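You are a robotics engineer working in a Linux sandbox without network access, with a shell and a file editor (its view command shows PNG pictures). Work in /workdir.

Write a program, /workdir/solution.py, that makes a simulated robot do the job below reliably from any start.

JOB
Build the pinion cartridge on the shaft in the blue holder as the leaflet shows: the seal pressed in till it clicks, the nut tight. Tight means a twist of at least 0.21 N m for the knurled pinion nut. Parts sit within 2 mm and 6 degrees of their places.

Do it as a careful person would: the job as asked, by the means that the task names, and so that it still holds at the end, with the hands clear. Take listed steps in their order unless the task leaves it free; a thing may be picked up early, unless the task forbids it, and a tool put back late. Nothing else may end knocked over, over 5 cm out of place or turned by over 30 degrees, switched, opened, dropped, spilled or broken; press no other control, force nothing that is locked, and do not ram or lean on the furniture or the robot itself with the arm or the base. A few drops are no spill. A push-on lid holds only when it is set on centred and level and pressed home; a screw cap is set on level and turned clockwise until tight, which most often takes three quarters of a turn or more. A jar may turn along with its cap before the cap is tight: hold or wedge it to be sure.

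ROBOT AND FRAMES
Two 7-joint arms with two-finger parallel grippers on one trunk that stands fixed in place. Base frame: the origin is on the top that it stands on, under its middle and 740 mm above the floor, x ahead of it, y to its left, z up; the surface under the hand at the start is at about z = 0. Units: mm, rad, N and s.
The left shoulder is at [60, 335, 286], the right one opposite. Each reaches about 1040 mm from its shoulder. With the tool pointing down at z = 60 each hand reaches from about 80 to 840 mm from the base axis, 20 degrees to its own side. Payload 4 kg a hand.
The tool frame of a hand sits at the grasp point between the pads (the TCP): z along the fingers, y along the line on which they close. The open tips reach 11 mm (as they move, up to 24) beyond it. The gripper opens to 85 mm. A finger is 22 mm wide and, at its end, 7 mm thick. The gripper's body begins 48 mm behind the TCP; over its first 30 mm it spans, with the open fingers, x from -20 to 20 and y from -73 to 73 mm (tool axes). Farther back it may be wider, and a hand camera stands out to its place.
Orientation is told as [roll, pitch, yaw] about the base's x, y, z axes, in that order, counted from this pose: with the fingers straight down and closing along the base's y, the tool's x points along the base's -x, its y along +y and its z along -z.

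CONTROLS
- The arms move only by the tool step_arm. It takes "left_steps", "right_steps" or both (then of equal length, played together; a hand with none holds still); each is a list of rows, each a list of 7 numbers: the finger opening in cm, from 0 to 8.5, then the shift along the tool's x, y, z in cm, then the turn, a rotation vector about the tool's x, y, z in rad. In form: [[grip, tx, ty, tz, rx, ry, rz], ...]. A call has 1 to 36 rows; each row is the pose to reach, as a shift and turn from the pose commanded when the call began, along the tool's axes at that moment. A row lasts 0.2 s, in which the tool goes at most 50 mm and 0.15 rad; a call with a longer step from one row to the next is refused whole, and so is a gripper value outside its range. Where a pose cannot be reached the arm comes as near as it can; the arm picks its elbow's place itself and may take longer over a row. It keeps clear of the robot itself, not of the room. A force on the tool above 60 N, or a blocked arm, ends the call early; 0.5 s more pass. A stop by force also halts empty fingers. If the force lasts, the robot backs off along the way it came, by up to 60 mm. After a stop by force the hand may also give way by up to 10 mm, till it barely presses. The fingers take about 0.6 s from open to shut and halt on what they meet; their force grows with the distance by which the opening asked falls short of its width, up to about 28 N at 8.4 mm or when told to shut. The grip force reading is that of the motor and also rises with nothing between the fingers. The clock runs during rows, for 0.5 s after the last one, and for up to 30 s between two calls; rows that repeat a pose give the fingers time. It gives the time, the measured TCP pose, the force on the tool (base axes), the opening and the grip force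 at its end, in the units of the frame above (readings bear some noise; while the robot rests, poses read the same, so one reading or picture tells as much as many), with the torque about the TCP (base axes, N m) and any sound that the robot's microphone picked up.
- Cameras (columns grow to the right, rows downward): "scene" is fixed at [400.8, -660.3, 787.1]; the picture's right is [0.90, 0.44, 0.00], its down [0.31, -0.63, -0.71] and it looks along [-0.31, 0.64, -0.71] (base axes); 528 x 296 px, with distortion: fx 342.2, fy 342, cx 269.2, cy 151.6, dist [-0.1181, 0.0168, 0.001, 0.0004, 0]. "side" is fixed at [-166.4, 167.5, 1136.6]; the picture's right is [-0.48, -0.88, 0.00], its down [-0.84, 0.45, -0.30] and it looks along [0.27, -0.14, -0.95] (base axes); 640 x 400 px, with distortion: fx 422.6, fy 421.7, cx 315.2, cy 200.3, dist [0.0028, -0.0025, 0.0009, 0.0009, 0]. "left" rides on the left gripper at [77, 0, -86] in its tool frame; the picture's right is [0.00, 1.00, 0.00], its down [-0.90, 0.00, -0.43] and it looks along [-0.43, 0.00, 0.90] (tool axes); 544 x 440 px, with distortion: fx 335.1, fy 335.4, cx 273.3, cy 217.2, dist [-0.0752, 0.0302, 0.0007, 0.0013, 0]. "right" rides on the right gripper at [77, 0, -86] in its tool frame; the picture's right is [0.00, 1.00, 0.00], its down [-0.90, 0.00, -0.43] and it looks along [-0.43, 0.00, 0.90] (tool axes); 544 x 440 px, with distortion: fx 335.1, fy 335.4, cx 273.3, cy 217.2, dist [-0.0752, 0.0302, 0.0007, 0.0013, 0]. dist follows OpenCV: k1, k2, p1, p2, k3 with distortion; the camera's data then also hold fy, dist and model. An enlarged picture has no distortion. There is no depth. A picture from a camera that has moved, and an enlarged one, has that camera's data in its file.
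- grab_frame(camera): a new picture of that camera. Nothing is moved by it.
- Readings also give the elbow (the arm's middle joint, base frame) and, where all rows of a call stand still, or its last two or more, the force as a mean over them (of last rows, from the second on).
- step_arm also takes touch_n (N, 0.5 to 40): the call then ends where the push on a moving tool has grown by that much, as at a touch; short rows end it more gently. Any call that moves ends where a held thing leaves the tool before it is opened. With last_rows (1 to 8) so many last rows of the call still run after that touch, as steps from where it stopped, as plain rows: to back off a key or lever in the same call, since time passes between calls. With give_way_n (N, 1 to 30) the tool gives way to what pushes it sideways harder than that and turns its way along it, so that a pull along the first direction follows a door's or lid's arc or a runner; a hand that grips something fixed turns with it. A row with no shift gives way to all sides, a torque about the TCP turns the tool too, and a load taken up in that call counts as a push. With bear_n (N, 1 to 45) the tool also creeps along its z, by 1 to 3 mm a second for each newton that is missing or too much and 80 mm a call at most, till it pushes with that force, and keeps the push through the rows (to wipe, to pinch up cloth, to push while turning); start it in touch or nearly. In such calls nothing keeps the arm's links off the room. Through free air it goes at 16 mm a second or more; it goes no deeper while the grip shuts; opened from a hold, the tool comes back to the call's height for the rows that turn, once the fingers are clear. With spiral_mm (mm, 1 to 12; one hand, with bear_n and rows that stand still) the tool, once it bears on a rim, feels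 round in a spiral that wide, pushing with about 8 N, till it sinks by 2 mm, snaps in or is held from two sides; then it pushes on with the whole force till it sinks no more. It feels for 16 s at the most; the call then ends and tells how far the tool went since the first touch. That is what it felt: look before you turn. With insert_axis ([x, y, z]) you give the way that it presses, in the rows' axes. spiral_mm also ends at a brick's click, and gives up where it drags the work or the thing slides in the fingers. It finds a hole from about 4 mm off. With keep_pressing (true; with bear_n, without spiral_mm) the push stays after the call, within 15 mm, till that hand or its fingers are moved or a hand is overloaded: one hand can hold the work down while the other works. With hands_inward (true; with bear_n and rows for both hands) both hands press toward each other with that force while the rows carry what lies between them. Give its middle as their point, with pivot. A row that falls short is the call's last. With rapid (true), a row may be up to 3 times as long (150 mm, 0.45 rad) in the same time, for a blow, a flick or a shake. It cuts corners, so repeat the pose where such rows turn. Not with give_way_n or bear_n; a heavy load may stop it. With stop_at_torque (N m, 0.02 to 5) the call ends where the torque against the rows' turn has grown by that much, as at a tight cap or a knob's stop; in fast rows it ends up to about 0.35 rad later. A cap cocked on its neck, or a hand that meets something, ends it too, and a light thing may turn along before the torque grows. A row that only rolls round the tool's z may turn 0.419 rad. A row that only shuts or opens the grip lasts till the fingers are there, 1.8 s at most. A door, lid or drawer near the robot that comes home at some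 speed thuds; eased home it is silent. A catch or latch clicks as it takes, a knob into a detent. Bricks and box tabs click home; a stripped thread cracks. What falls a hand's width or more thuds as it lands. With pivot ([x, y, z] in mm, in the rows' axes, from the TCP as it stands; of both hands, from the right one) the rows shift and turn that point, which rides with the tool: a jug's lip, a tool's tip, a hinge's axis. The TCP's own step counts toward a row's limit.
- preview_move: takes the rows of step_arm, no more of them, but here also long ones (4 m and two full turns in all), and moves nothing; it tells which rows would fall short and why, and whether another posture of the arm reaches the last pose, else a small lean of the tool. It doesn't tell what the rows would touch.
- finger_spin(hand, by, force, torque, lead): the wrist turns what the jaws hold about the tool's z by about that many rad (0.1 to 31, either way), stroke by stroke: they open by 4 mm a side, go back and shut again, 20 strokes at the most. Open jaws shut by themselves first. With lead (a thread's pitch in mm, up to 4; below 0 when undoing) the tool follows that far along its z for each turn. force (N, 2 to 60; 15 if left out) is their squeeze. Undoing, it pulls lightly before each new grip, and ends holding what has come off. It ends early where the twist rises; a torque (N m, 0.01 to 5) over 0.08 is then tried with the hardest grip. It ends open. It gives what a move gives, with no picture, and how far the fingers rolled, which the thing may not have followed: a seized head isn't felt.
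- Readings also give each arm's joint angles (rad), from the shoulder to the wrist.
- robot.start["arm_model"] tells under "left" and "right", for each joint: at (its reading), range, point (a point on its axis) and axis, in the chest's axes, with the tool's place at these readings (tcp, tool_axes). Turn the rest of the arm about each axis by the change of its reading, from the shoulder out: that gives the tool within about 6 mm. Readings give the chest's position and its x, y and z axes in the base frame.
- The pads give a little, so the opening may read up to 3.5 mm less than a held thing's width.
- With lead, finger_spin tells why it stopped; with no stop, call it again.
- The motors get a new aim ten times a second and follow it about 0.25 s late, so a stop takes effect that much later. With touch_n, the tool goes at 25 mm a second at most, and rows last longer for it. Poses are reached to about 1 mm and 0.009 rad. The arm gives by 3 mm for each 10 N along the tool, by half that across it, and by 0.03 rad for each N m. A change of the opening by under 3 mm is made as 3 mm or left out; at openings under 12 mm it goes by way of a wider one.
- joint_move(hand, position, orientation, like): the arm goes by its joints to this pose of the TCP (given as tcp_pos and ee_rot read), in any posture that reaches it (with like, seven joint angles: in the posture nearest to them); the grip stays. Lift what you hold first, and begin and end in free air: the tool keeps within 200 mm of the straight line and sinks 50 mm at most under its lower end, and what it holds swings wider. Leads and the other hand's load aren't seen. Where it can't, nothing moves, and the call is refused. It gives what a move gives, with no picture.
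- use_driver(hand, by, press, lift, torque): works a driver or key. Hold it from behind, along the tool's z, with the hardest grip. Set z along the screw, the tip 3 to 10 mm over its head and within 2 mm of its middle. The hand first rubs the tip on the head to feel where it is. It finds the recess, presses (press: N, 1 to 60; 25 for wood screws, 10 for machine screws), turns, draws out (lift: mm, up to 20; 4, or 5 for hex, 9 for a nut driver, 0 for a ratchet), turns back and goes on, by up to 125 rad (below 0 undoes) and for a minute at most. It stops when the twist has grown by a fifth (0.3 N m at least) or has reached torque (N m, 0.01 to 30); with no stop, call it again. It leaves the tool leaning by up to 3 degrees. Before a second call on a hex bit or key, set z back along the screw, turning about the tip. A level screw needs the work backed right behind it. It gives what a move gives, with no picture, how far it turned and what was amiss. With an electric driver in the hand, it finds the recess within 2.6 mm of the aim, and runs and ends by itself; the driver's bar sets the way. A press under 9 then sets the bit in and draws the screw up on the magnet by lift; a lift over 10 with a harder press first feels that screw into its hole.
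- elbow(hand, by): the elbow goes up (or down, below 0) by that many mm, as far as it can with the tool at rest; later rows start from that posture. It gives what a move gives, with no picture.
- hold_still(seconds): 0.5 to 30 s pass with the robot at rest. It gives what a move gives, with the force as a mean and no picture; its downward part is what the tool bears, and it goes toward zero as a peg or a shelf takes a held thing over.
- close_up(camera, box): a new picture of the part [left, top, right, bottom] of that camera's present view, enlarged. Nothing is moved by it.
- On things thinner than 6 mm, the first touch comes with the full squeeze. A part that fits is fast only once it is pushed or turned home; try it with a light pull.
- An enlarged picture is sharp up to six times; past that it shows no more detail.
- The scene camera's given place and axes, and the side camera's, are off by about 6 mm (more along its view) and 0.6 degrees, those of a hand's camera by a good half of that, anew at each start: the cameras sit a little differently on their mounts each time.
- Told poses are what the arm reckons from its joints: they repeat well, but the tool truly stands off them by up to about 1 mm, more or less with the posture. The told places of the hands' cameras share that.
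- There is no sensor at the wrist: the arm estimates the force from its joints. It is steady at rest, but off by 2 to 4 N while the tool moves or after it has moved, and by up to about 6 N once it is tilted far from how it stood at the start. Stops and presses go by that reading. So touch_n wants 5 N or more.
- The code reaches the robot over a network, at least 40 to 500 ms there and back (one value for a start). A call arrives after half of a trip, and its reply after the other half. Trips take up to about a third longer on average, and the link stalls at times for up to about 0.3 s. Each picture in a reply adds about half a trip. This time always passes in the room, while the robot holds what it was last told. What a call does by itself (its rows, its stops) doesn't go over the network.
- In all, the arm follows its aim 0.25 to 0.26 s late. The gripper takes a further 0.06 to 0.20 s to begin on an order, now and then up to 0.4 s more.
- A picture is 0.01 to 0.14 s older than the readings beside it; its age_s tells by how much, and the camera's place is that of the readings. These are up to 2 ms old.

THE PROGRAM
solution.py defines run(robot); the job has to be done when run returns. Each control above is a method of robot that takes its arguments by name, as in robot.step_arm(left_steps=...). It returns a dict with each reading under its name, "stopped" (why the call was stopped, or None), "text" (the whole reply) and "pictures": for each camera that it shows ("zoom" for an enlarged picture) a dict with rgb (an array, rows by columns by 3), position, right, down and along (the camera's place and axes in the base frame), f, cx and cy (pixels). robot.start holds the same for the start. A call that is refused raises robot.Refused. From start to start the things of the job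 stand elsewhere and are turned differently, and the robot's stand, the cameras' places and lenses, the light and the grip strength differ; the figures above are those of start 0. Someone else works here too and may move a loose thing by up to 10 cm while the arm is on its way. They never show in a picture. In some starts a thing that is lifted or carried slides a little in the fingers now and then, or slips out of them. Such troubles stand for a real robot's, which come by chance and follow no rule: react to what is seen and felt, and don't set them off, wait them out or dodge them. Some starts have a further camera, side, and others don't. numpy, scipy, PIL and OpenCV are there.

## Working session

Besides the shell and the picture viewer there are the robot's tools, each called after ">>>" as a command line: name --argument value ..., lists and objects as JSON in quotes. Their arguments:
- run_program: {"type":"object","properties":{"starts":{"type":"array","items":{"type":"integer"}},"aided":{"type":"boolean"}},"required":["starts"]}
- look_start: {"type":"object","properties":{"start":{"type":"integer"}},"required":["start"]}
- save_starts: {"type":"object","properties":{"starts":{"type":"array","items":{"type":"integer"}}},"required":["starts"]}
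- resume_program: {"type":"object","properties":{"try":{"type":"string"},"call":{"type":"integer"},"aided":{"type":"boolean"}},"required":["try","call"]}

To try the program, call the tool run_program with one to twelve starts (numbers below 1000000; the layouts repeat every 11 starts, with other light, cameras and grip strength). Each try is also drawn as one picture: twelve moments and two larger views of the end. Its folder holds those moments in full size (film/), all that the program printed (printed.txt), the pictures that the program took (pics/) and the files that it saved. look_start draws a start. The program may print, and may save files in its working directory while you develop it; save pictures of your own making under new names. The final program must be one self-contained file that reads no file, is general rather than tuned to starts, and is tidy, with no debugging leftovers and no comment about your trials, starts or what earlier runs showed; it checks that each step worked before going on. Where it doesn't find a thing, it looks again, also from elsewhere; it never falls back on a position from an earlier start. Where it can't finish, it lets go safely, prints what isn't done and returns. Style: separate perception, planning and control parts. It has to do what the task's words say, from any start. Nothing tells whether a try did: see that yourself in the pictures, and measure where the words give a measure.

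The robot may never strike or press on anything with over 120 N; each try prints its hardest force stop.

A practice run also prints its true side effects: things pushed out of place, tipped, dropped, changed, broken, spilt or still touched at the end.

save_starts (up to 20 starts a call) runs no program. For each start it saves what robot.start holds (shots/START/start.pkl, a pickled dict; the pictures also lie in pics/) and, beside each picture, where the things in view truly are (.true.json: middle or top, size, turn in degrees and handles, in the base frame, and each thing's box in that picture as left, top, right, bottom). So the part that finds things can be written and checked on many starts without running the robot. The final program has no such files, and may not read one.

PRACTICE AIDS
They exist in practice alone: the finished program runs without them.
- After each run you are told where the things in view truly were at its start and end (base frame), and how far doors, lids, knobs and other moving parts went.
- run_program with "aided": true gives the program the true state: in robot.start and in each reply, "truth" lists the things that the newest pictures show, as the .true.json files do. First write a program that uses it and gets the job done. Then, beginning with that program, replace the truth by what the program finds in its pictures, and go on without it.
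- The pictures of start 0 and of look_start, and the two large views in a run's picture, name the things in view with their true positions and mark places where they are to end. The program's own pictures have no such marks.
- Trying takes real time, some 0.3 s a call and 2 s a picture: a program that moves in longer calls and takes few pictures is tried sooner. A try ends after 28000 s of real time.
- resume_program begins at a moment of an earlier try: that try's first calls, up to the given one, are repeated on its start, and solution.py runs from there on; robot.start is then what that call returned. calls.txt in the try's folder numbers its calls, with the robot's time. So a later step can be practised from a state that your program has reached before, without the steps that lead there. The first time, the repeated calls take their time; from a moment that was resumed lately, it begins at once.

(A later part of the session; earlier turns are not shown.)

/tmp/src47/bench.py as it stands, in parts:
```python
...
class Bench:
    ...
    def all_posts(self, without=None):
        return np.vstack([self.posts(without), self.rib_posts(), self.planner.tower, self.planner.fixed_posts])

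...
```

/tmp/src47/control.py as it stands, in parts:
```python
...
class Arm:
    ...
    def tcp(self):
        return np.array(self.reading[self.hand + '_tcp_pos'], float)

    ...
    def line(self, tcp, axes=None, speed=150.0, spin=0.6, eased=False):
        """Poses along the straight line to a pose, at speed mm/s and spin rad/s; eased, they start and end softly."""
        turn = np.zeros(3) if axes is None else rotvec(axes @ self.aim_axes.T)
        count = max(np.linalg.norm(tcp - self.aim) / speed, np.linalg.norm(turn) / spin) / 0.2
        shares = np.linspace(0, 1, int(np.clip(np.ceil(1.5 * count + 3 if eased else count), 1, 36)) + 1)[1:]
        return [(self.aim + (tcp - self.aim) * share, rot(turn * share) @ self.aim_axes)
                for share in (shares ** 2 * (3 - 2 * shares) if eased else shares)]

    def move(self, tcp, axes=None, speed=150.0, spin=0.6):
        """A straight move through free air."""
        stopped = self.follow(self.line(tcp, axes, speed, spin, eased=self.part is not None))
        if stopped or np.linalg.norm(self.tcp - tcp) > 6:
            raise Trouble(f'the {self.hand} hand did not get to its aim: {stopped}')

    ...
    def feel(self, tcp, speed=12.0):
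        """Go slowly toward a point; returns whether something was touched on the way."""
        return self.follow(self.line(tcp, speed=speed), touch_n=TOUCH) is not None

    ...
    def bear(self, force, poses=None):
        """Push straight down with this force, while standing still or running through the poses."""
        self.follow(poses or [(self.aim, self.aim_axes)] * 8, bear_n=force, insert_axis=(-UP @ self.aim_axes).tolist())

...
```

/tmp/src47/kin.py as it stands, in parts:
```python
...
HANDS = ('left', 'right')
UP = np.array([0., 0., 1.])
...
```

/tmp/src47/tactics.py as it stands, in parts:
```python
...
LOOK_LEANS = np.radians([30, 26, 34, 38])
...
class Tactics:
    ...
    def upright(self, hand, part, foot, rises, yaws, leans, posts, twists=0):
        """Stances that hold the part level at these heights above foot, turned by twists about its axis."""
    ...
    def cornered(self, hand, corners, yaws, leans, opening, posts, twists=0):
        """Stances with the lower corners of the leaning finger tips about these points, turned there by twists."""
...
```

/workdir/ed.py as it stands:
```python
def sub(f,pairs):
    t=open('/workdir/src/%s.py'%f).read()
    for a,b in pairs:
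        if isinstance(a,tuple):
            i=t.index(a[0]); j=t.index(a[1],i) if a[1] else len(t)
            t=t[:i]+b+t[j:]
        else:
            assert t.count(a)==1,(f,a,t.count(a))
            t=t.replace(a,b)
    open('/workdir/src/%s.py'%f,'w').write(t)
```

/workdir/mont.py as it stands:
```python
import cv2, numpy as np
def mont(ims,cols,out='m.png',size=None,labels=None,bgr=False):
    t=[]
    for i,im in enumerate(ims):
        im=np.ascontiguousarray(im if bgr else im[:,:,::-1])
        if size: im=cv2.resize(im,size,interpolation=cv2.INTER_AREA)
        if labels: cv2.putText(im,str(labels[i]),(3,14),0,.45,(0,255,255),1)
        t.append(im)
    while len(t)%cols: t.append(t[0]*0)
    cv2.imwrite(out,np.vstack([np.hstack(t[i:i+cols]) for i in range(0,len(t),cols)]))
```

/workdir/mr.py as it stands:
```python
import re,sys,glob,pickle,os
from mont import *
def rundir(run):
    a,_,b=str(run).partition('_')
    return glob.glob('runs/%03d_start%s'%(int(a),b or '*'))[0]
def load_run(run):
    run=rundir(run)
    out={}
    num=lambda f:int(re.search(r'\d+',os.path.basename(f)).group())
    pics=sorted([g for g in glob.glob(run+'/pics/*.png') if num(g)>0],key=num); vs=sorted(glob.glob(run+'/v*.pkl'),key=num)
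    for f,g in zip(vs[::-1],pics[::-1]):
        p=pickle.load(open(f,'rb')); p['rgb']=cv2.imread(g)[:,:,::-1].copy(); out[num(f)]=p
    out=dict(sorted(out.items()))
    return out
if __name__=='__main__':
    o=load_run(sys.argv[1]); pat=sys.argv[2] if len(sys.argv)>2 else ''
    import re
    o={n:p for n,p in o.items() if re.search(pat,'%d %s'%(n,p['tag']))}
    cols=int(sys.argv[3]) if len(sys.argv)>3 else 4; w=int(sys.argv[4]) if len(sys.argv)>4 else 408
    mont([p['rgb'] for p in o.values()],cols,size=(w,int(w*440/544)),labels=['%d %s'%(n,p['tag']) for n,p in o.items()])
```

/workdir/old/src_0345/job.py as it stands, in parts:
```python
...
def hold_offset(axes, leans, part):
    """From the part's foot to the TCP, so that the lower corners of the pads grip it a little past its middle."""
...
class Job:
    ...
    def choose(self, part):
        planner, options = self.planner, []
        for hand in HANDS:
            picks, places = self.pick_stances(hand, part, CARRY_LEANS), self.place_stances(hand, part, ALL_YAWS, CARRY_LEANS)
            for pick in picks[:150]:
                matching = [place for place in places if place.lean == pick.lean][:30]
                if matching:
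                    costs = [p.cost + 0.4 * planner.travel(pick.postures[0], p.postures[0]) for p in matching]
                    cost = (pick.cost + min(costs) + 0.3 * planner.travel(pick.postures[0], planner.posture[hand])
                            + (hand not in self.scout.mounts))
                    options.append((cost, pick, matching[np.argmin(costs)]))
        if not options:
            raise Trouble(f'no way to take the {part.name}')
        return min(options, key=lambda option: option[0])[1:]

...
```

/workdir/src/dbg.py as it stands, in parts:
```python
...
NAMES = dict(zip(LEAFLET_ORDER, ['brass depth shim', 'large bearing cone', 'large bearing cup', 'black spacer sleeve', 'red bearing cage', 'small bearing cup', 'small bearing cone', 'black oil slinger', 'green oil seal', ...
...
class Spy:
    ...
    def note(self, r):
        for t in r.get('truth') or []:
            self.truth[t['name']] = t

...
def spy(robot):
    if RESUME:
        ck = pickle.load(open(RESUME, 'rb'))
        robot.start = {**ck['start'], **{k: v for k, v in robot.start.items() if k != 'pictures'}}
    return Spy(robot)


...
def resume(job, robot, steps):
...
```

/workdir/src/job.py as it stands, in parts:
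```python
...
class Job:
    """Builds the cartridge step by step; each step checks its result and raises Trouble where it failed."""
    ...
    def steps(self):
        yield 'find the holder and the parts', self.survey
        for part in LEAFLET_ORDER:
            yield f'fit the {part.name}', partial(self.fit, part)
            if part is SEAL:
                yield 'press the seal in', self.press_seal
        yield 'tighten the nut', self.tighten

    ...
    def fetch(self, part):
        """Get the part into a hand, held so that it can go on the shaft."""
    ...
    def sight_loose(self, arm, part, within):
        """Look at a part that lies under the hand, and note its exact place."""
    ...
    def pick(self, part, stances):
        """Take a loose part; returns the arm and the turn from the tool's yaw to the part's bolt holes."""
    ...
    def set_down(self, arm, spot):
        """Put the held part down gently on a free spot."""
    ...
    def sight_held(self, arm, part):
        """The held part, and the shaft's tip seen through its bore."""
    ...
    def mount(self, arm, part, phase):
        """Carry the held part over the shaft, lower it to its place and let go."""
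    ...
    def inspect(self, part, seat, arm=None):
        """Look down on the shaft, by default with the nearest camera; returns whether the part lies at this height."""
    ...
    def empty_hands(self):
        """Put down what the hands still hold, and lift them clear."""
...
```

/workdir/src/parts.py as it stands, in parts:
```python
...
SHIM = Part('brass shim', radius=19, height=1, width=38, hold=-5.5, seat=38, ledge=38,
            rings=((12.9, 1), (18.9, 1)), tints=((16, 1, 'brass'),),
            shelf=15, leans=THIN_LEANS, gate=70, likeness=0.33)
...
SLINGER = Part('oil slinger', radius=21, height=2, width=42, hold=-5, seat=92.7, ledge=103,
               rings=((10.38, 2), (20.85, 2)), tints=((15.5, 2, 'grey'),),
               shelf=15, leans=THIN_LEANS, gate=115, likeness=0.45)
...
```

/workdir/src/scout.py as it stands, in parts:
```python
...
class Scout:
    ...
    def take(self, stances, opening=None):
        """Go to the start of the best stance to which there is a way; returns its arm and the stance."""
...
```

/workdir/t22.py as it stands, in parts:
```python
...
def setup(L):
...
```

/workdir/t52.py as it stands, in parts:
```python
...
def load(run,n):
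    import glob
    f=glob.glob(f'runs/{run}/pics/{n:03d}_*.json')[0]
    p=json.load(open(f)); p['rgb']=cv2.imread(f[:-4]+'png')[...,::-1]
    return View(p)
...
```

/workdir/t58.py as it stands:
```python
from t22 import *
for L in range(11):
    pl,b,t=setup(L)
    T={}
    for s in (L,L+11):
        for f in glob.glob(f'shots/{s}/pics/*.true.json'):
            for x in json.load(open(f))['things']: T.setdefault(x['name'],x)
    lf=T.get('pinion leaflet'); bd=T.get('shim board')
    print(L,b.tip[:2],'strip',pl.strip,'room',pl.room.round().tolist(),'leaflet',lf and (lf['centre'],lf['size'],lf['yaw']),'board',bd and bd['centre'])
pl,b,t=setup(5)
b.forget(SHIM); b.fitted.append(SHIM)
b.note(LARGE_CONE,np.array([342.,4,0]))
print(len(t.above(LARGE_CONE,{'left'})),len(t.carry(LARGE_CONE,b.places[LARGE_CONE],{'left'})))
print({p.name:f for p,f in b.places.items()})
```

View /workdir/m.png

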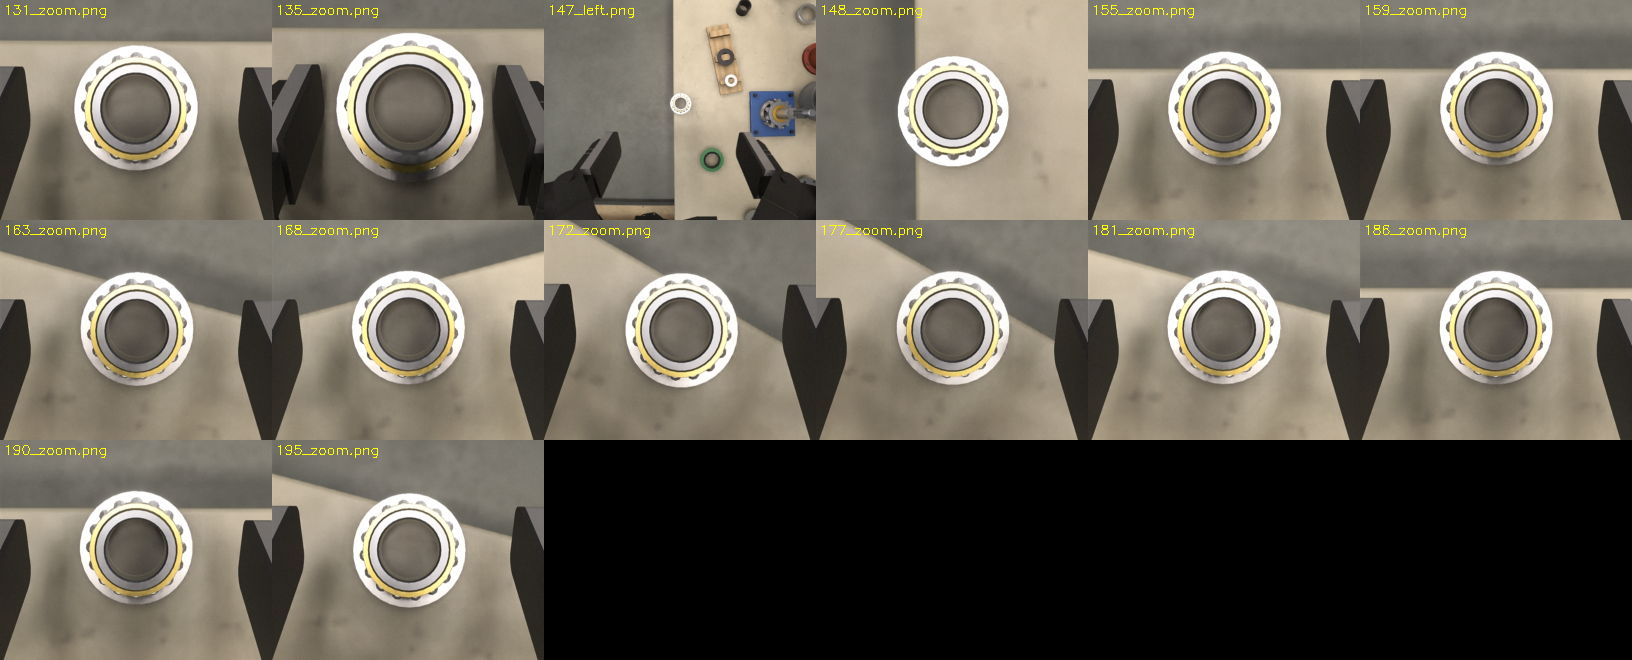

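```bash
cd /workdir && python3 - <<'E'
from ed import sub
sub('plan',[('''    def balls(self, hand, q, shape):''','''    def admit(self, foot, radius):
        """Let the hands get at a part wherever it has come to lie, with more room the more tries have failed."""
        reach = max(radius, 25) + 10 * self.whim
        self.strip = np.array([min(self.strip[0], foot[0] - reach), max(self.strip[1], foot[0] + reach)])

    def balls(self, hand, q, shape):''')])
sub('bench',[('''        self.first_places.setdefault(part, foot)
''','''        self.first_places.setdefault(part, foot)
        self.planner.admit(foot, part.radius)
''')])
E
python3 t58.py | tail -2 | head -1; for n in 10 11 12 13 14; do echo "#### exp$n"; cat src/exp$n.py; done | head -170
```

```text
494 117
#### exp10
def run(robot):
    robot = spy(robot)
    job = Job(robot)
    resume(job, robot, list(job.steps()))
    bench, part, pl = job.bench, LARGE_CONE, job.planner
    arm = job.arms['left']
    for key, v in dict(width=43, hold=4.5, bite=1.5).items():
        object.__setattr__(part, key, v)
    arm.grip(57)
    foot = bench.places[part]
    log('right', pl.posture['right'])
    arm.move(np.array([260., -380, 230]))
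    col = pl.fixed_posts[-1:]
    for lean in (-30, -20, -12, 0, 12, 20, 30):
        for yaw in range(-180, 180, 30):
            axes = tool_axes(np.radians(yaw), np.radians(lean))
            tcp = foot + hold_offset(axes, np.radians(lean), part)
            kin = pl.arms['left']
            q = kin.seeds(np.array([tcp] * 2), np.array([axes] * 2), np.zeros(2), np.zeros(2), np.array([0, 1]))
            q, miss = kin.solve(q, tcp, axes, 8)
            ok = (miss < 0.5) & (kin.slack(q) > 0.02)
            if not ok.any():
                continue
            q = q[ok][:1]
            c, r = pl.balls('left', q, hand_balls(57))
            g1 = post_gap(c[0], col)[:, 0] - r
            g2 = ball_gap(c[0], np.array([(*pl.arms['right'].shoulder, 58)]))[:, 0] - r
            if min(g1.min(), g2.min()) < -25:
                continue
            r = robot.r.preview_move(left_steps=arm.rows([(tcp + 200 * UP, axes), (tcp + 55 * UP, axes), (tcp, axes)]))
            log('P', lean, yaw, 'col', round(g1.min()), g1.argmin(), 'sh', round(g2.min()), g2.argmin(), r['text'][:330].replace('\n', ' '))
#### exp11
def truth_of(job, part):
    r = job.scout.robot
    r.grab_frame(camera=min(job.arms.values(), key=lambda a: np.linalg.norm(a.tcp - job.bench.tip)).hand)
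    return [r.truth[NAMES[part]][k] for k in ('centre', 'tilt', 'foot_top_z')]


def run(robot):
    robot = spy(robot)
    job = Job(robot)
    resume(job, robot, list(job.steps()))
    b = job.bench
    b.forget(SMALL_CUP)
    b.last_places[SMALL_CUP] = b.axis
    for whim in (0, 1.5, 3, 4.5):
        job.planner.whim = whim
        try:
            job.nudge(SMALL_CUP)
            log('OK')
            break
        except Trouble as t:
            log('TROUBLE', t)
        log('TRUTH', truth_of(job, SMALL_CUP), truth_of(job, CAGE))
#### exp12
def truth_of(job, part):
    r = job.scout.robot
    r.grab_frame(camera=min(job.arms.values(), key=lambda a: np.linalg.norm(a.tcp - job.bench.first_places[part])).hand)
    return [r.truth[NAMES[part]][k] for k in ('centre', 'tilt', 'foot_top_z')]


def run(robot):
    robot = spy(robot)
    job = Job(robot)
    resume(job, robot, list(job.steps()))
    b = job.bench
    for part in (SLINGER, WASHER):
        arm, _ = job.fetch(part)
        for spot in b.free_spots(part, b.first_places[part] * [1, 1, 0]):
            st = job.tactics.on_bench(arm.hand, part, spot + 8 * UP, [arm.lean])
            if st and job.tactics.on_bench(arm.hand, part.lying_flat(), spot, [0]):
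                break
        log('spot', spot)
        job.set_down(arm, spot + 8 * UP)
        b.forget(part)
        arm.rise(CLEAR_HEIGHT)
        log('TRUTH', truth_of(job, part))
        for attempt in range(3):
            job.planner.whim = 0.6 * attempt
            try:
                arm, _ = job.fetch(part)
                log('OK', truth_of(job, part))
                job.empty_hands()
                break
            except Trouble as t:
                log('TROUBLE', t)
                job.empty_hands()
        log('TRUTH', truth_of(job, part))
#### exp13
def truth_of(job, part):
    r = job.scout.robot
    r.grab_frame(camera=min(job.arms.values(), key=lambda a: np.linalg.norm(a.tcp - job.bench.first_places[part])).hand)
    return [r.truth[NAMES[part]][k] for k in ('centre', 'tilt', 'foot_top_z')]


def run(robot):
    robot = spy(robot)
    job = Job(robot)
    resume(job, robot, list(job.steps()))
    b = job.bench
    b.note(SLINGER, np.array([145.4, -219.1, 0]))
    b.note(WASHER, np.array([195.5, -119.6, 0]))
    for part in (WASHER, SLINGER):
        for attempt in range(2):
            job.planner.whim = 0.6 * attempt
            try:
                arm, _ = job.fetch(part)
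                log('OK', truth_of(job, part))
                job.empty_hands()
                break
            except Trouble as t:
                log('TROUBLE', t)
                job.empty_hands()
        log('TRUTH', truth_of(job, part))
#### exp14
CONFIGS = [  # lean, width, hold, bite, squeeze, play
    (30, 50, -1.5, .6, 18, 8), (30, 50, -1.5, .6, 4, 8), (30, 50, -1, 1.2, 18, 8), (30, 50, -1, 1.2, 4, 8), (30, 50, -2, 0, 18, 8),
    (30, 50, -.5, 1.8, 18, 8), (30, 50, -.5, 1.8, 4, 8), (20, 50, -1.5, .6, 18, 8), (20, 50, -1, 1.2, 18, 8), (38, 50, -1.5, .8, 18, 8), (38, 50, -1.5, .8, 4, 8),
    (10, 50, -1.5, .6, 18, 8), (-15, 50, -1.5, .6, 18, 8), (2, 50, -1.5, .6, 18, 8)]
FLAT = [(0, 42, -1.5, .5, 3, 8), (0, 42, -4, .5, 3, 8), (0, 42, -7, .5, 3, 8), (0, 42, -4, .5, 1.5, 8), (0, 42, -7, .5, 18, 8), (0, 42, 0, .5, 2, 8),
        (10, 42, -3, .2, 3, 8), (20, 42, -3, .2, 3, 8), (5, 42, -3, .2, 3, 8)]


def trials(job, robot, base, configs):
    bench, T = job.bench, robot.truth
    arm = job.arms['left']
    for lean, width, hold, bite, squeeze, play in configs:
        part = replace(base, width=width, hold=hold, bite=bite, squeeze=squeeze, play=play)
        out = []
        try:
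            job.planner.whim = 0.3
            arm, st = job.scout.take(job.tactics.on_bench(arm.hand, part, bench.places[part], [np.radians(lean)]), part.opening)
            job.sight_loose(arm, part, 14)
            t = T[NAMES[part]]
            if t['tilt'] > 5:
                break
            aim = bench.places[part] + hold_offset(st.turns[0], st.lean, part)
            arm.move(aim + 8 * UP)
            f0 = arm.force[2]
            arm.follow(arm.line(aim, speed=15))
            out += ['dz', arm.tcp[2] - aim[2], 'F', arm.force[2] - f0]
            arm.aim = aim
            arm.opening = width - squeeze
            arm.call('step_arm', **{arm.hand + '_steps': [[arm.opening / 10, 0, 0, 0, 0, 0, 0]] * 2})
            out += ['w', arm.width, 'dz', arm.tcp[2] - aim[2], 'F', arm.force[2] - f0, 'gf', arm.reading[arm.hand + '_grip_force']]
            arm.follow(arm.line(aim + 14 * UP, speed=30))
            out += ['lift', arm.width]
            a = arm.aim.copy()
            arm.follow([(a + d * UP, arm.aim_axes) for d in (20, 0, 20, 0, 0)])
            arm.call('hold_still', seconds=4)
            robot.grab_frame(camera=arm.hand)
            out += ['shaken', arm.width, T[NAMES[part]]['foot_top_z'], T[NAMES[part]]['tilt']]
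            arm.feel(aim + 0.5 * UP)
            arm.grip(part.opening)
            arm.rise(aim[2] + 40)
        except Trouble as e:
            out += [str(e)]
        log('TRIAL', (lean, width, hold, squeeze), *out)


def run(robot):
    robot = spy(robot)
    job = Job(robot)
    resume(job, robot, list(job.steps()))
    trials(job, robot, LARGE_CONE, CONFIGS)
    b, part = job.bench, SLINGER
    arm, _ = job.fetch(part)
    for spot in b.free_spots(part, b.first_places[part] * [1, 1, 0]):
        if job.tactics.on_bench(arm.hand, part, spot + 8 * UP, [arm.lean]) and job.tactics.on_bench('left', part.lying_flat(), spot, [0]):
```

```bash
cd /workdir && grep -l TRIAL runs/*/log.txt; grep -h TRIAL runs/*/log.txt | cut -c1-230 | tail -26; python3 - <<'E'
import cv2,sys
sys.path.insert(0,'.')
from mont import mont
ims=[];labs=[]
for L in (0,1,4):
    for c in ('scene','side'):
        im=cv2.imread(f'shots/{L}/pics/000_{c}.png')
        if im is None:
            im=cv2.imread(f'shots/{L+11}/pics/000_{c}.png')
        if im is not None: ims.append(im);labs.append(f'{L} {c}')
mont(ims,2,size=(800,460),labels=labs,bgr=True)
E
```

```text
runs/040_start136/log.txt
runs/041_start136/log.txt
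TRIAL (0, 33.2, 13, 3) dz -0.248 F 0.5 w 30.4 dz 3.052 F 4.4 gf 0.6 lift 30.4 shaken 30.4 [0.0, 16.0] 0
TRIAL (0, 33.2, 12, 18) dz 0.152 F 0.3 w 15.2 dz 4.952 F 5.6 gf 0.1 lift 15.2 shaken 15.2 [0.0, 16.0] 0
TRIAL (20, 50, -2, 3) dz 0.604 F 3.5 w 49.2 dz 2.704 F 4.4 gf 21.0 lift 49.2 shaken 49.2 [11.0, 27.0] 0
TRIAL (30, 50, -1.5, 18) dz 0.913 F 2.1 w 49.2 dz 2.513 F 6.4 gf 35.5 lift 49.2 shaken 49.2 [12.0, 28.0] 0
TRIAL (30, 50, -1.5, 4) dz 0.813 F 2.0 w 49.2 dz 2.413 F 6.4 gf 17.3 lift 49.2 shaken 49.2 [12.0, 28.0] 0
TRIAL (30, 50, -1, 18) dz 0.813 F 2.0 w 49.2 dz 2.413 F 6.4 gf 36.1 lift 49.2 shaken 49.2 [12.0, 28.0] 0
TRIAL (30, 50, -1, 4) dz 0.713 F 2.4 w 49.2 dz 2.513 F 5.3 gf 17.6 lift 49.2 shaken 49.2 [12.0, 28.0] 0
TRIAL (30, 50, -2, 18) dz 0.313 F 2.2 w 49.2 dz 2.313 F 4.4 gf 35.8 lift 49.2 shaken 49.2 [12.0, 28.0] 0
TRIAL (30, 50, -0.5, 18) dz 1.013 F 3.1 w 49.2 dz 2.513 F 7.1 gf 35.7 lift 49.2 shaken 49.2 [12.0, 28.0] 0
TRIAL (30, 50, -0.5, 4) dz 0.713 F 3.3 w 49.2 dz 2.713 F 4.5 gf 20.6 lift 49.2 shaken 49.2 [11.0, 27.0] 0
TRIAL (20, 50, -1.5, 18) dz 0.404 F 2.8 w 49.2 dz 2.404 F 4.6 gf 36.1 lift 49.2 shaken 49.2 [12.0, 28.0] 0
TRIAL (20, 50, -1, 18) dz 0.504 F 1.8 w 49.2 dz 2.404 F 4.0 gf 35.7 lift 49.2 shaken 49.2 [12.0, 28.0] 0
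TRIAL (38, 50, -1.5, 18) dz 0.979 F 2.3 w 49.2 dz 2.679 F 4.0 gf 34.1 lift 49.2 shaken 49.2 [11.0, 27.0] 0
TRIAL (38, 50, -1.5, 4) dz 0.979 F 3.5 w 49.2 dz 2.479 F 6.3 gf 17.3 lift 49.2 shaken 49.2 [11.0, 28.0] 0
TRIAL (10, 50, -1.5, 18) dz 0.309 F 1.3 w 49.2 dz 2.809 F 2.8 gf 35.5 lift 49.2 shaken 49.2 [11.0, 28.0] 1
TRIAL (-15, 50, -1.5, 18) the left hand did not get to its aim: None
TRIAL (2, 50, -1.5, 18) it is no longer where it was
TRIAL (0, 42, -1.5, 3) dz 0.3 F 1.8 w 39.6 dz 3.1 F 5.6 gf 1.3 lift 39.2 shaken 39.2 [0.0, 2.0] 0
TRIAL (0, 42, -4, 3) dz 2.5 F 3.0 w 39.6 dz 5.6 F 0.3 gf 0.1 lift 39.2 shaken 39.2 [0.0, 2.0] 0
TRIAL (0, 42, -7, 3) dz 6.0 F 11.5 w 40.8 dz 7.2 F 12.1 gf 17.2 lift 38.8 shaken 38.8 [0.0, 2.0] 0
TRIAL (0, 42, -4, 1.5) dz 2.5 F 5.8 w 41.2 dz 4.3 F 7.6 gf 1.5 lift 40.8 shaken 40.8 [0.0, 2.0] 0
TRIAL (0, 42, -7, 18) dz 5.7 F 11.4 w 24.0 dz 10.0 F 17.9 gf 1.7 lift 23.6 shaken 23.6 [0.0, 2.0] 0
TRIAL (0, 42, 0, 2) dz 0.2 F -0.2 w 40.8 dz 0.4 F 1.7 gf 0.6 lift 40.4 shaken 40.4 [0.0, 2.0] 0
TRIAL (10, 42, -3, 3) dz 1.827 F 4.7 w 37.2 dz 4.627 F 8.9 gf 3.5 lift 39.2 shaken 39.2 [0.0, 2.0] 0
TRIAL (20, 42, -3, 3) dz 1.877 F 5.0 w 36.9 dz 4.677 F 8.4 gf 4.1 lift 38.8 shaken 38.8 [0.0, 2.0] 0
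TRIAL (5, 42, -3, 3) dz 2.326 F 4.0 w 36.0 dz 5.126 F 6.3 gf 0.8 lift 39.6 shaken 39.6 [0.0, 2.0] 0
```

View /workdir/m.png

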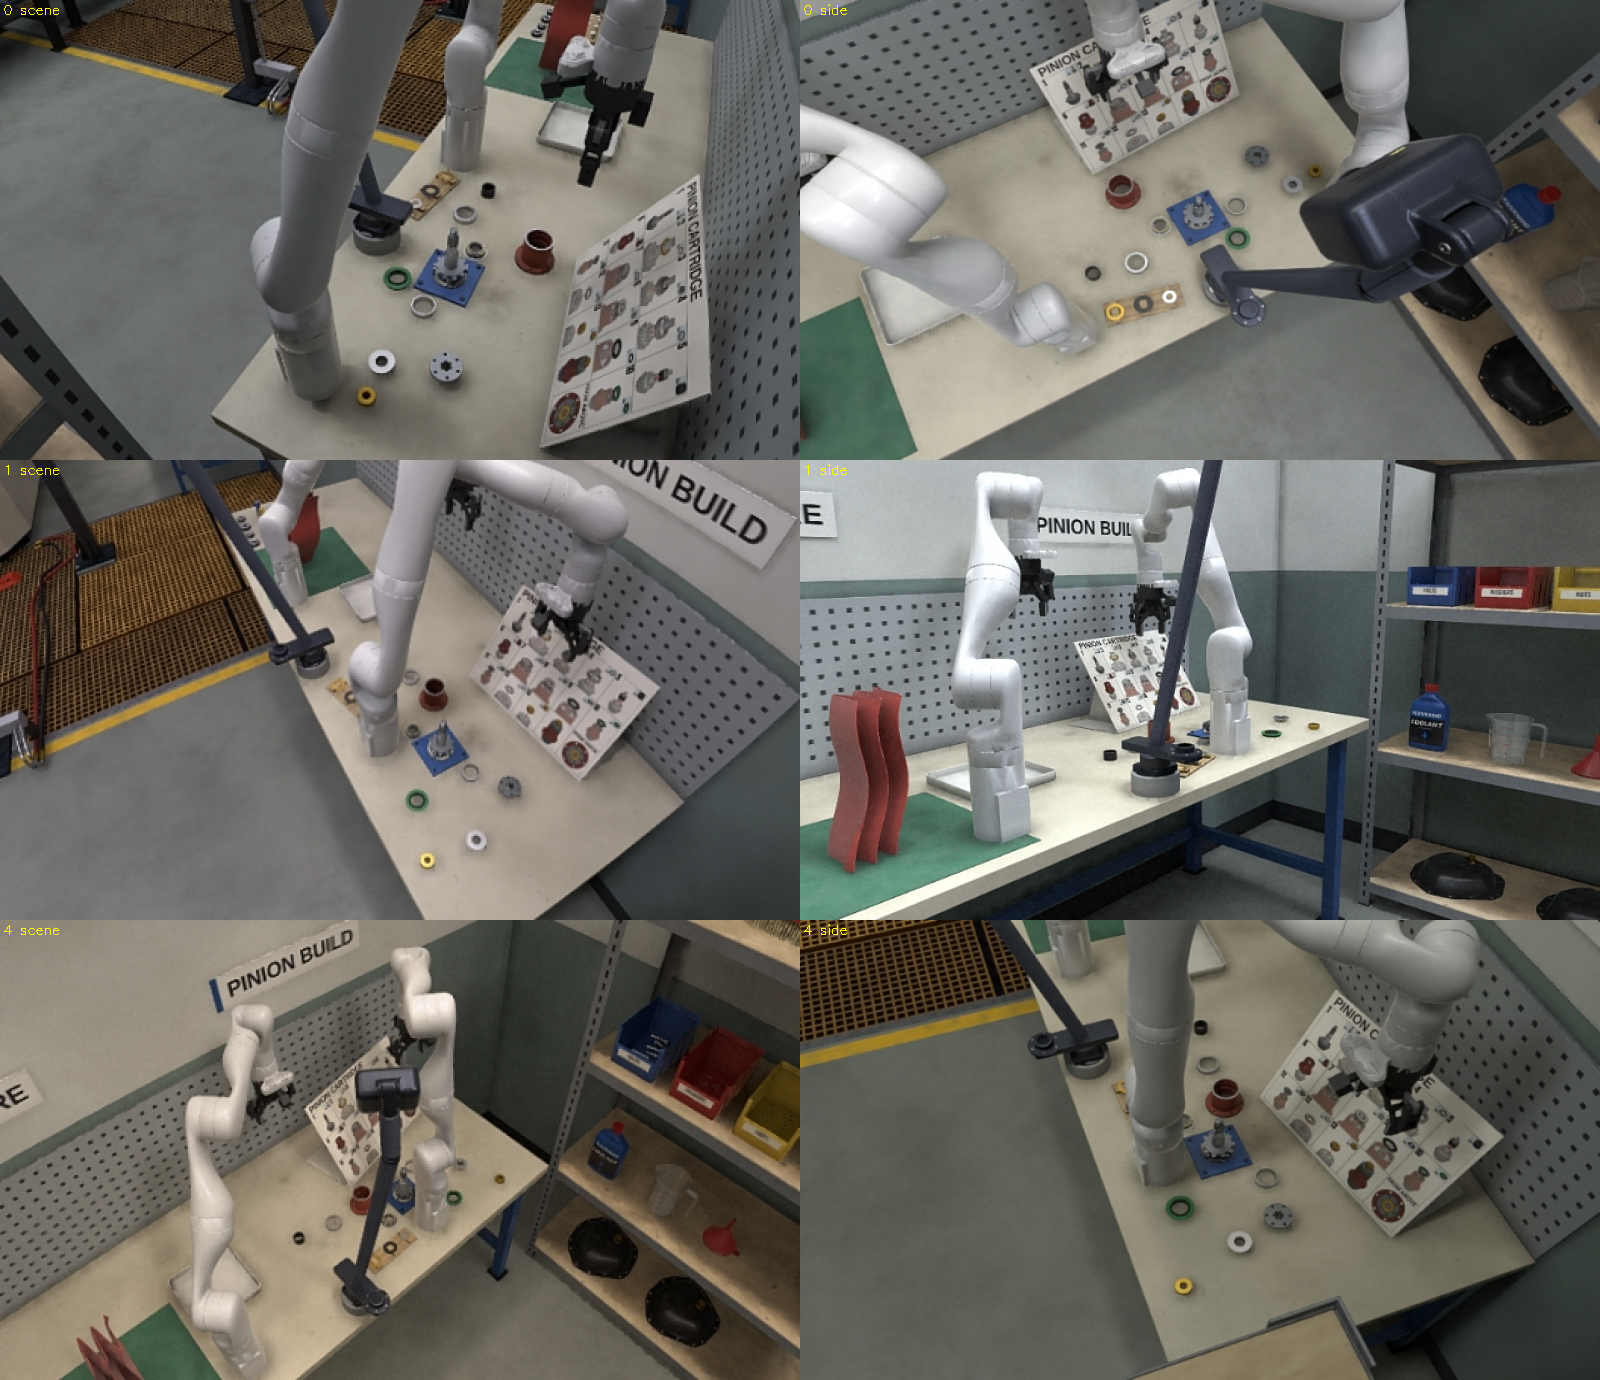

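```bash
cd /workdir && grep "=====" runs/048_start1003/log.txt runs/048_start1005/log.txt; python3 - <<'E'
import json,glob
for f in glob.glob('shots/2/pics/*.true.json')+glob.glob('shots/13/pics/*.true.json'):
    for t in json.load(open(f))['things']:
        if t['name'] in('shim board','brass depth shim','black oil slinger','pinion washer'): print(t)
    break
E
cat > t59.py <<'E'
from t22 import *
for L in range(11):
    pl,b,t=setup(L)
    side=1 if L not in (0,1,4) else -1
    ex=b.tip[0]+240*side
    pl.strip=np.array([min(pl.strip[0],ex-60),max(pl.strip[1],ex+60)])
    part=replace(SHIM,hold=-9.3,bite=-4.3,width=36.7)
    out=[]
    for dy in range(-400,401,50):
        foot=np.array([ex-4.5*side,b.tip[1]+dy,0.])
        r=''
        for hand in HANDS:
            st=t.upright(hand,part,foot,(55,15,0),np.radians([0,-5,5])+np.pi*(side>0),np.radians([30,26,34,38,18]),b.all_posts())
            r+=hand[0]+'%d'%round(st[0].cost) if st else '--'
        out.append(r)
    print(L,'edge',ex,'boardy',round(b.first_places[SLINGER][1]-b.tip[1]),*out)
E
python3 t59.py
```

```text
runs/048_start1003/log.txt:===== DONE find the holder and the parts ck 13 call 23 t 27.5 cpu 16
runs/048_start1003/log.txt:===== DONE fit the brass shim ck 14 call 75 t 101.7 cpu 19
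runs/048_start1003/log.txt:===== DONE fit the large bearing cone ck 15 call 126 t 176.7 cpu 26
runs/048_start1005/log.txt:===== DONE find the holder and the parts ck 13 call 26 t 32.6 cpu 18
runs/048_start1005/log.txt:===== DONE fit the brass shim ck 14 call 83 t 116.7 cpu 21
runs/048_start1005/log.txt:===== DONE fit the large bearing cone ck 15 call 113 t 181.6 cpu 23
{'name': 'brass depth shim', 'centre': [223.0, -292.0, 16.0], 'size': [38.0, 38.0, 1.0], 'yaw': 81.0, 'tilt': 0, 'foot_top_z': [15.0, 16.0], 'box': [211, 309, 236, 319]}
{'name': 'black oil slinger', 'centre': [233.0, -230.0, 16.0], 'size': [42.0, 42.0, 2.0], 'yaw': 81.0, 'tilt': 0, 'foot_top_z': [15.0, 17.0], 'box': [241, 297, 267, 308]}
{'name': 'pinion washer', 'centre': [241.0, -173.0, 17.0], 'size': [30.0, 30.0, 3.0], 'yaw': 81.0, 'tilt': 0, 'foot_top_z': [15.0, 18.0], 'box': [270, 289, 288, 297]}
{'name': 'shim board', 'centre': [233.0, -230.0, 8.0], 'size': [172.0, 56.0, 15.0], 'yaw': 81.0, 'tilt': 0, 'foot_top_z': [0.0, 15.0], 'box': [200, 290, 303, 333]}
0 edge -60.0 boardy 206 ---- ---- ---- ---- l1-- l0-- l0-- ---- ---- ---- ---- --r0 --r0 --r0 ---- ---- ----
1 edge -60.0 boardy 260 ---- --r1 --r0 --r0 --r1 --r2 ---- ---- ---- ---- ---- ---- l1-- l0-- l0-- ---- ----
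2 edge 360.0 boardy -210 ---- l0-- l0-- l0-- l0r3 l0r3 l0r2 l0r0 l0r0 l0r0 l1r0 l2r0 l3r0 --r0 --r0 --r0 --r2
3 edge 410.0 boardy -161 l1r3 l0r3 l0r3 l0r2 l0r2 l0r1 l0r0 l0r0 l0r0 l0r0 l1r0 l2r0 l2r0 l3r0 l3r0 l4r2 ----
4 edge -60.0 boardy 163 ---- --r1 --r1 --r2 ---- ---- ---- ---- ---- ---- l1-- l0-- l0-- ---- ---- ---- ----
5 edge 360.0 boardy -136 l0-- l0-- l0-- l0r3 l0r3 l0r2 l0r0 l0r0 l0r0 l1r0 l2r0 l3r0 --r0 --r0 --r0 --r2 ----
6 edge 360.0 boardy -226 l0-- l0-- l0-- l0r3 l0r3 l0r2 l0r0 l0r0 l0r0 l1r0 l2r0 l3r0 --r0 --r0 --r0 --r2 ----
7 edge 410.0 boardy -240 --r2 l1r3 l0r3 l0r3 l0r2 l0r2 l0r1 l0r0 l0r0 l0r0 l0r0 l1r0 l2r0 l2r0 l3r0 l3r0 l4r2
8 edge 360.0 boardy -172 l0-- l0-- l0-- l0r3 l0r3 l0r2 l0r1 l0r0 l0r0 l1r0 l2r0 l3r0 --r0 --r0 --r0 --r2 ----
9 edge 410.0 boardy -201 l1r3 l0r3 l0r3 l0r2 l0r2 l0r1 l0r0 l0r0 l0r0 l0r0 l1r0 l2r0 l2r0 l3r0 l3r0 l4r2 ----
10 edge 410.0 boardy -191 --r3 l1r3 l0r3 l0r3 l0r2 l0r2 l0r1 l0r0 l0r0 l0r0 l0r0 l1r0 l2r0 l2r0 l3r0 l3r0 l4r2
```

```bash
cd /workdir && cat > src/exp20.py <<'E'
from job import *


def run(robot):
    robot = spy(robot)
    job = Job(robot)
    resume(job, robot, list(job.steps()))
    b, pl, T = job.bench, job.planner, robot.truth
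    pl.strip[1] = 450
    EDGE = 360.0
    for part, y in ((SHIM, -120), (SLINGER, -90)):
        arm, _ = job.fetch(part)
        spot = np.array([300., y, 0])
        job.set_down(arm, spot + 8 * UP)
        b.note(part, spot)
        for goal_x in (EDGE - 15, EDGE - 4.5):
            foot = b.places[part]
            goal = np.array([goal_x, y, 0])
            corners = np.array([foot + 40 * UP, foot, goal, goal + 40 * UP]) + part.height * UP
            st = job.tactics.cornered(arm.hand, corners, [np.pi], LOOK_LEANS, 27, b.all_posts(without=part))
            arm, stance = job.scout.take(st, 27)
            job.sight_loose(arm, part, 14)
            shift = b.places[part] - foot
            arm.move(stance.points[1] + shift + 6 * UP)
            touched = arm.feel(stance.points[1] + shift - 4 * UP)
            print(part.name, 'seen', b.places[part].round(1), 'touch', touched, round(arm.tcp[2] - stance.points[1][2], 1), arm.force)
            arm.bear(7, arm.line(np.append(stance.points[2][:2], arm.aim[2]), speed=30, eased=True))
            print('slid', (arm.tcp - stance.points[2]).round(1), arm.force, arm.reading['stopped'])
            arm.move(stance.points[3], speed=60)
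            b.note(part, goal)
            job.sight_loose(arm, part, 14)
            print('now', b.places[part].round(1), T[NAMES[part]]['centre'], T[NAMES[part]]['tilt'])
        d = EDGE - b.places[part][0]
        edge = replace(part, hold=-5 - (d + 3.4) * 0.577, bite=-(d + 3.4) * 0.577, width=2 * np.sqrt(part.radius ** 2 - d ** 2), leans=(30,))
        try:
            arm, _ = job.pick(edge, job.tactics.upright(arm.hand, edge, b.places[part], (55, 15, 0), [np.pi], np.radians([30]), b.all_posts(without=part)))
            view, held, tip = job.sight_held(arm, edge)
            print('held', arm.width, (held.foot - arm.tcp + hold_offset(arm.axes, arm.lean, edge)).round(1), np.degrees(held.tilt), held.match, T[NAMES[part]]['centre'], T[NAMES[part]]['tilt'])
            if part is SHIM:
                job.mount(arm, edge, 0)
                print('in place', job.inspect(part, part.seat, arm))
                b.fitted.append(part)
            else:
                job.set_down(arm, b.first_places[part])
        except Trouble as t:
            print(t)
            job.empty_hands()
E
python3 build.py dbg /workdir/runs/048_start1003/ck_13.pk exp20
```

```text
(no output)
```

>>> resume_program --try "048_start1003" --call 23 --aided true

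```text
start 1003: the program ran to its end; ended at 179 s after 111 calls; force stops 0; side effects: pc shim on the floor; pc slinger on the floor; picture: runs/050_start1003/film.png
truly, at the start (base frame, mm): brass depth shim middle [223.0, -292.0, 16.0], turned 81.0 degrees; large bearing cone middle [250.0, -22.0, 8.0], turned 69.0 degrees; large bearing cup middle [138.0, -144.0, 7.0], turned 74.0 degrees; black spacer sleeve middle [52.0, -219.0, 11.0], turned 116.0 degrees; red bearing cage middle [-5.0, -131.0, 30.0], turned 99.0 degrees; small bearing cup middle [113.0, 74.0, 6.0], turned 93.0 degrees; small bearing cone middle [163.0, 234.0, 8.0], turned 112.0 degrees; black oil slinger middle [233.0, -230.0, 16.0], turned 81.0 degrees; splined drive flange middle [-16.0, 129.0, 13.0], turned 100.0 degrees; pinion washer middle [241.0, -173.0, 17.0], turned 81.0 degrees; green oil seal middle [222.0, 143.0, 6.0], turned 98.0 degrees; knurled pinion nut middle [315.0, 121.0, 8.0], turned 66.0 degrees; pinion shaft middle [120.0, -20.0, 70.0], turned 90.0 degrees; shim board middle [233.0, -230.0, 8.0], turned 81.0 degrees
truly, at the end (base frame, mm): brass depth shim middle [393.0, -122.0, -739.0], turned 103.0 degrees; large bearing cone middle [250.0, -22.0, 8.0], turned 69.0 degrees; large bearing cup middle [138.0, -144.0, 7.0], turned 74.0 degrees; black spacer sleeve middle [52.0, -219.0, 11.0], turned 116.0 degrees; red bearing cage middle [-5.0, -131.0, 30.0], turned 99.0 degrees; small bearing cup middle [113.0, 74.0, 6.0], turned 93.0 degrees; small bearing cone middle [163.0, 234.0, 8.0], turned 112.0 degrees; black oil slinger middle [447.0, -88.0, -739.0], turned 93.0 degrees; splined drive flange middle [-16.0, 129.0, 13.0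], turned 100.0 degrees; pinion washer middle [241.0, -173.0, 17.0], turned 81.0 degrees; green oil seal middle [222.0, 143.0, 6.0], turned 98.0 degrees; knurled pinion nut middle [315.0, 121.0, 8.0], turned 66.0 degrees; shim board middle [233.0, -230.0, 8.0], turned 81.0 degrees; pinion shaft middle [120.0, -20.0, 70.0], turned 90.0 degrees
brass shim seen [ 299.3 -120.    -0. ] touch True 0.3 [-0.1  0.9  3.7]
slid [0.  0.1 0.3] [-0.4  0.4  4.5] None
now [ 335.4 -119.9    0. ] [336.0, -120.0, 1.0] 0
brass shim seen [ 335.3 -119.9    0. ] touch True 0.4 [1.6 0.9 2.8]
slid [-0.3  0.   0.3] [-2.9  0.6  8.5] None
now [ 351.5 -119.6    0. ] [352.0, -119.0, 1.0] 0
the fingers closed to 16 mm, which is not its width
oil slinger seen [300.4 -90.3  -0. ] touch True 0.6 [1.1 0.8 5.8]
slid [-0.2 -0.6  0.4] [-3.2  0.2  9. ] None
now [343.1 -90.    0. ] [343.0, -90.0, 2.0] 3
oil slinger seen [343. -90.   0.] touch True 0.9 [-1.2  0.9  5.3]
slid [-1.  -0.5  0.3] [-3.1  1.2  7.2] None
now [354.6 -90.7  -0. ] [355.0, -90.0, 2.0] 3
the fingers closed to 22 mm, which is not its width
```

```bash
cd /workdir && grep -v "hold_still\|close_up\|recognise" runs/050_start1003/log.txt | awk '/^pick/{n++} n==2' | head -16 | cut -c1-200;  python3 mr.py 50_1003 'sight_loose' 4 400
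```

```text
pick left 3.142 0.524 0.0 [1.25, 0.74, -0.0, 1.76, 0.88, 0.67, -1.97]
    truth 83 [[352.0, -119.0, 1.0], 80.0, 0, [0.0, 1.0]]
loose [351.44, -119.71, -1.22] 0.962 [0.949999988079071, 0.9700000286102295]
   84 step_arm left  t 115.0 [361.7, -120.3, 45.4] [0.0, 0.52, 3.142] F [-0.7, 0.4, 2.4] w 47.9 0.0 
   85 step_arm left {'touch_n': 6.0} t 116.9 [362.0, -119.7, 18.5] [0.0, 0.522, -3.141] F [-1.0, 1.3, 5.8] w 47.9 0.1 
    truth 87 [[352.0, -119.0, 1.0], 80.0, 0, [0.0, 1.0]]
loose [351.21, -119.65, -0.66] 0.924 [0.8700000047683716, 0.9700000286102295]
   88 step_arm left  t 119.5 [362.0, -119.7, 18.6] [0.0, 0.522, -3.141] F [-1.4, 1.5, 4.5] w 16.0 0.1 
   89 step_arm left  t 121.7 [361.2, -119.5, 195.4] [0.002, 0.52, 3.142] F [-1.3, 0.4, 0.2] w 16.0 0.1 
   90 step_arm left  t 124.5 [361.4, -119.4, 195.0] [0.0, 0.522, 3.142] F [-1.5, 0.4, 0.5] w 56.1 0.2 
   91 joint_move left  t 126.2 [228.4, -227.3, 84.6] [-0.005, 0.524, 2.991] F [-1.0, 0.8, 4.4] w 56.1 0.1 
```

View /workdir/m.png

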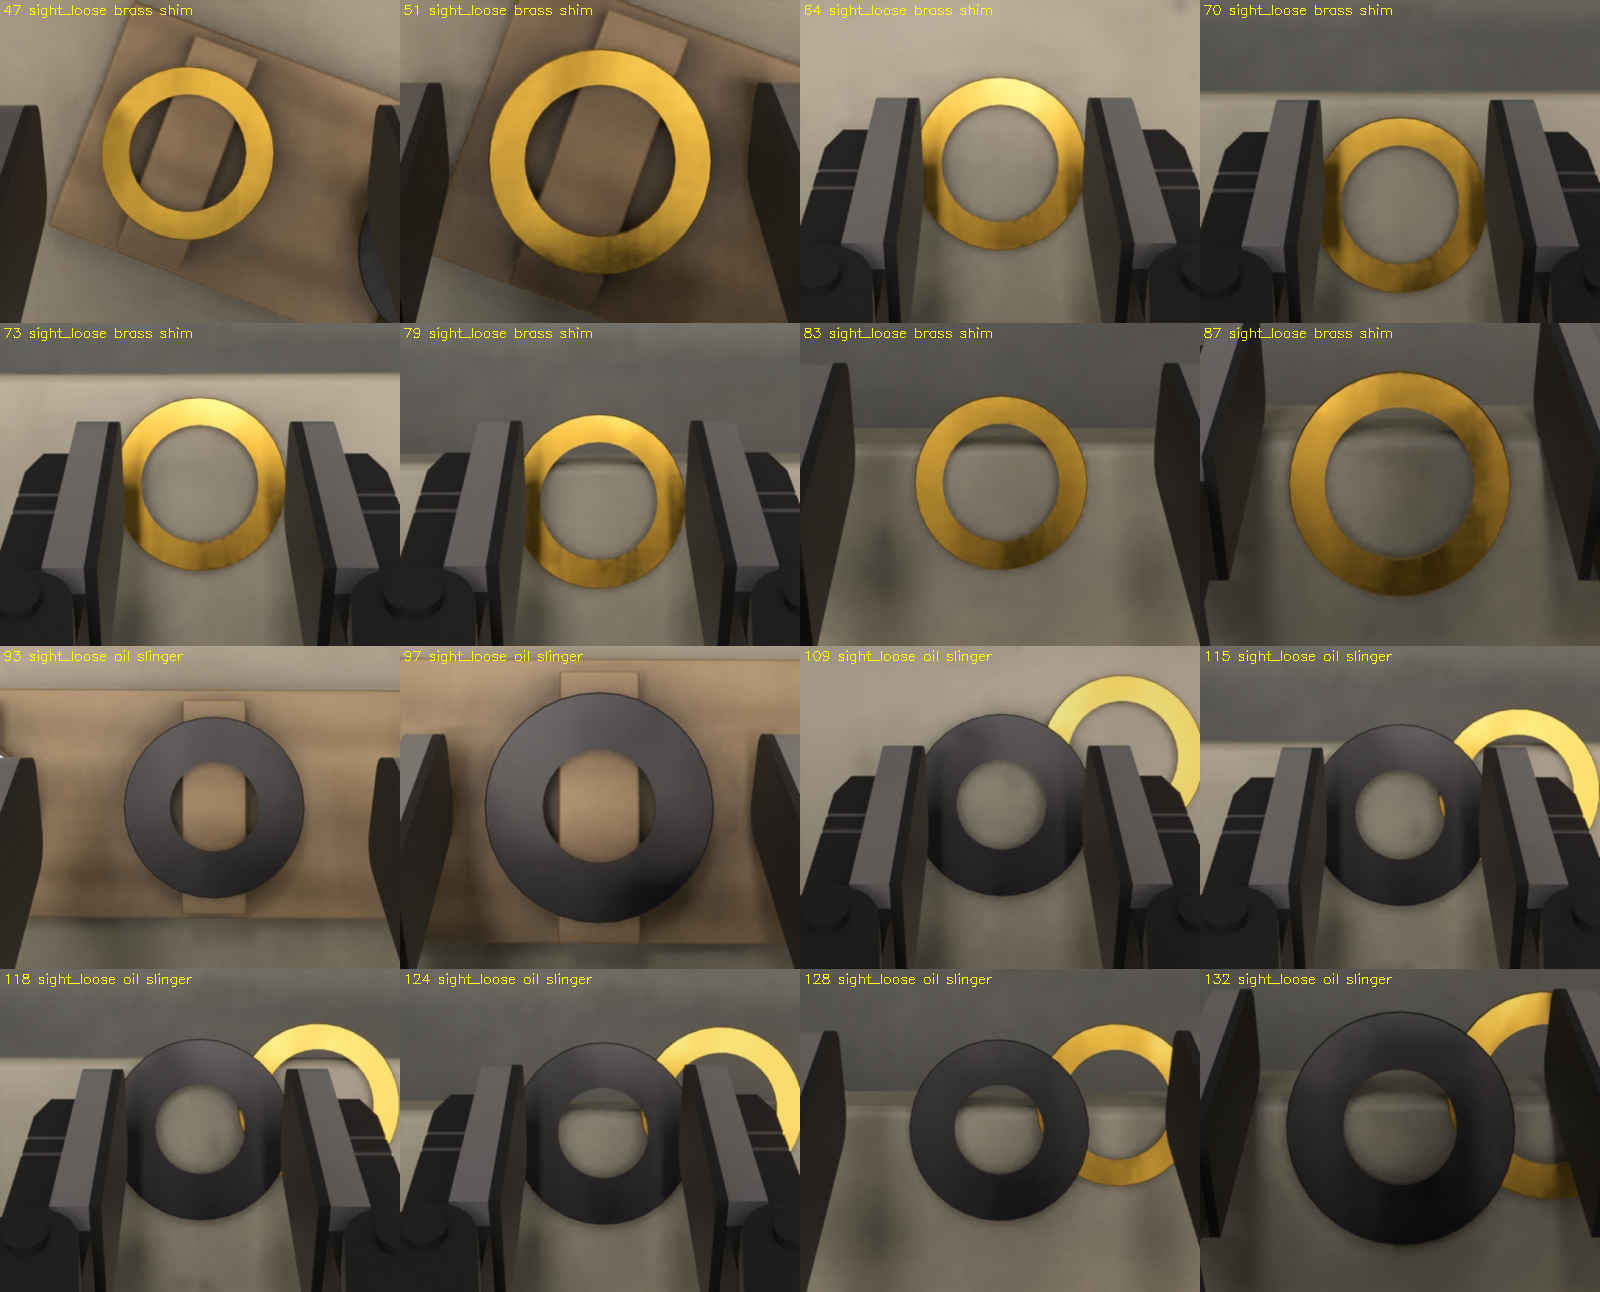

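```bash
cd /workdir && python3 - <<'E'
from ed import sub
sub('exp20',[("((SHIM, -120), (SLINGER, -90))","((SHIM, -130), (SLINGER, -70))"),
("for goal_x in (EDGE - 15, EDGE - 4.5):","for goal_x in (EDGE - 10, EDGE - 3, EDGE - 3, EDGE - 3):\n            if b.places[part][0] > EDGE - 4:\n                break"),
("spot = np.array([300., y, 0])","spot = np.array([310., y, 0])"),
("arm.bear(7, arm","arm.bear(10, arm")])
E
python3 build.py dbg /workdir/runs/048_start1003/ck_13.pk exp20
```

```text
(no output)
```

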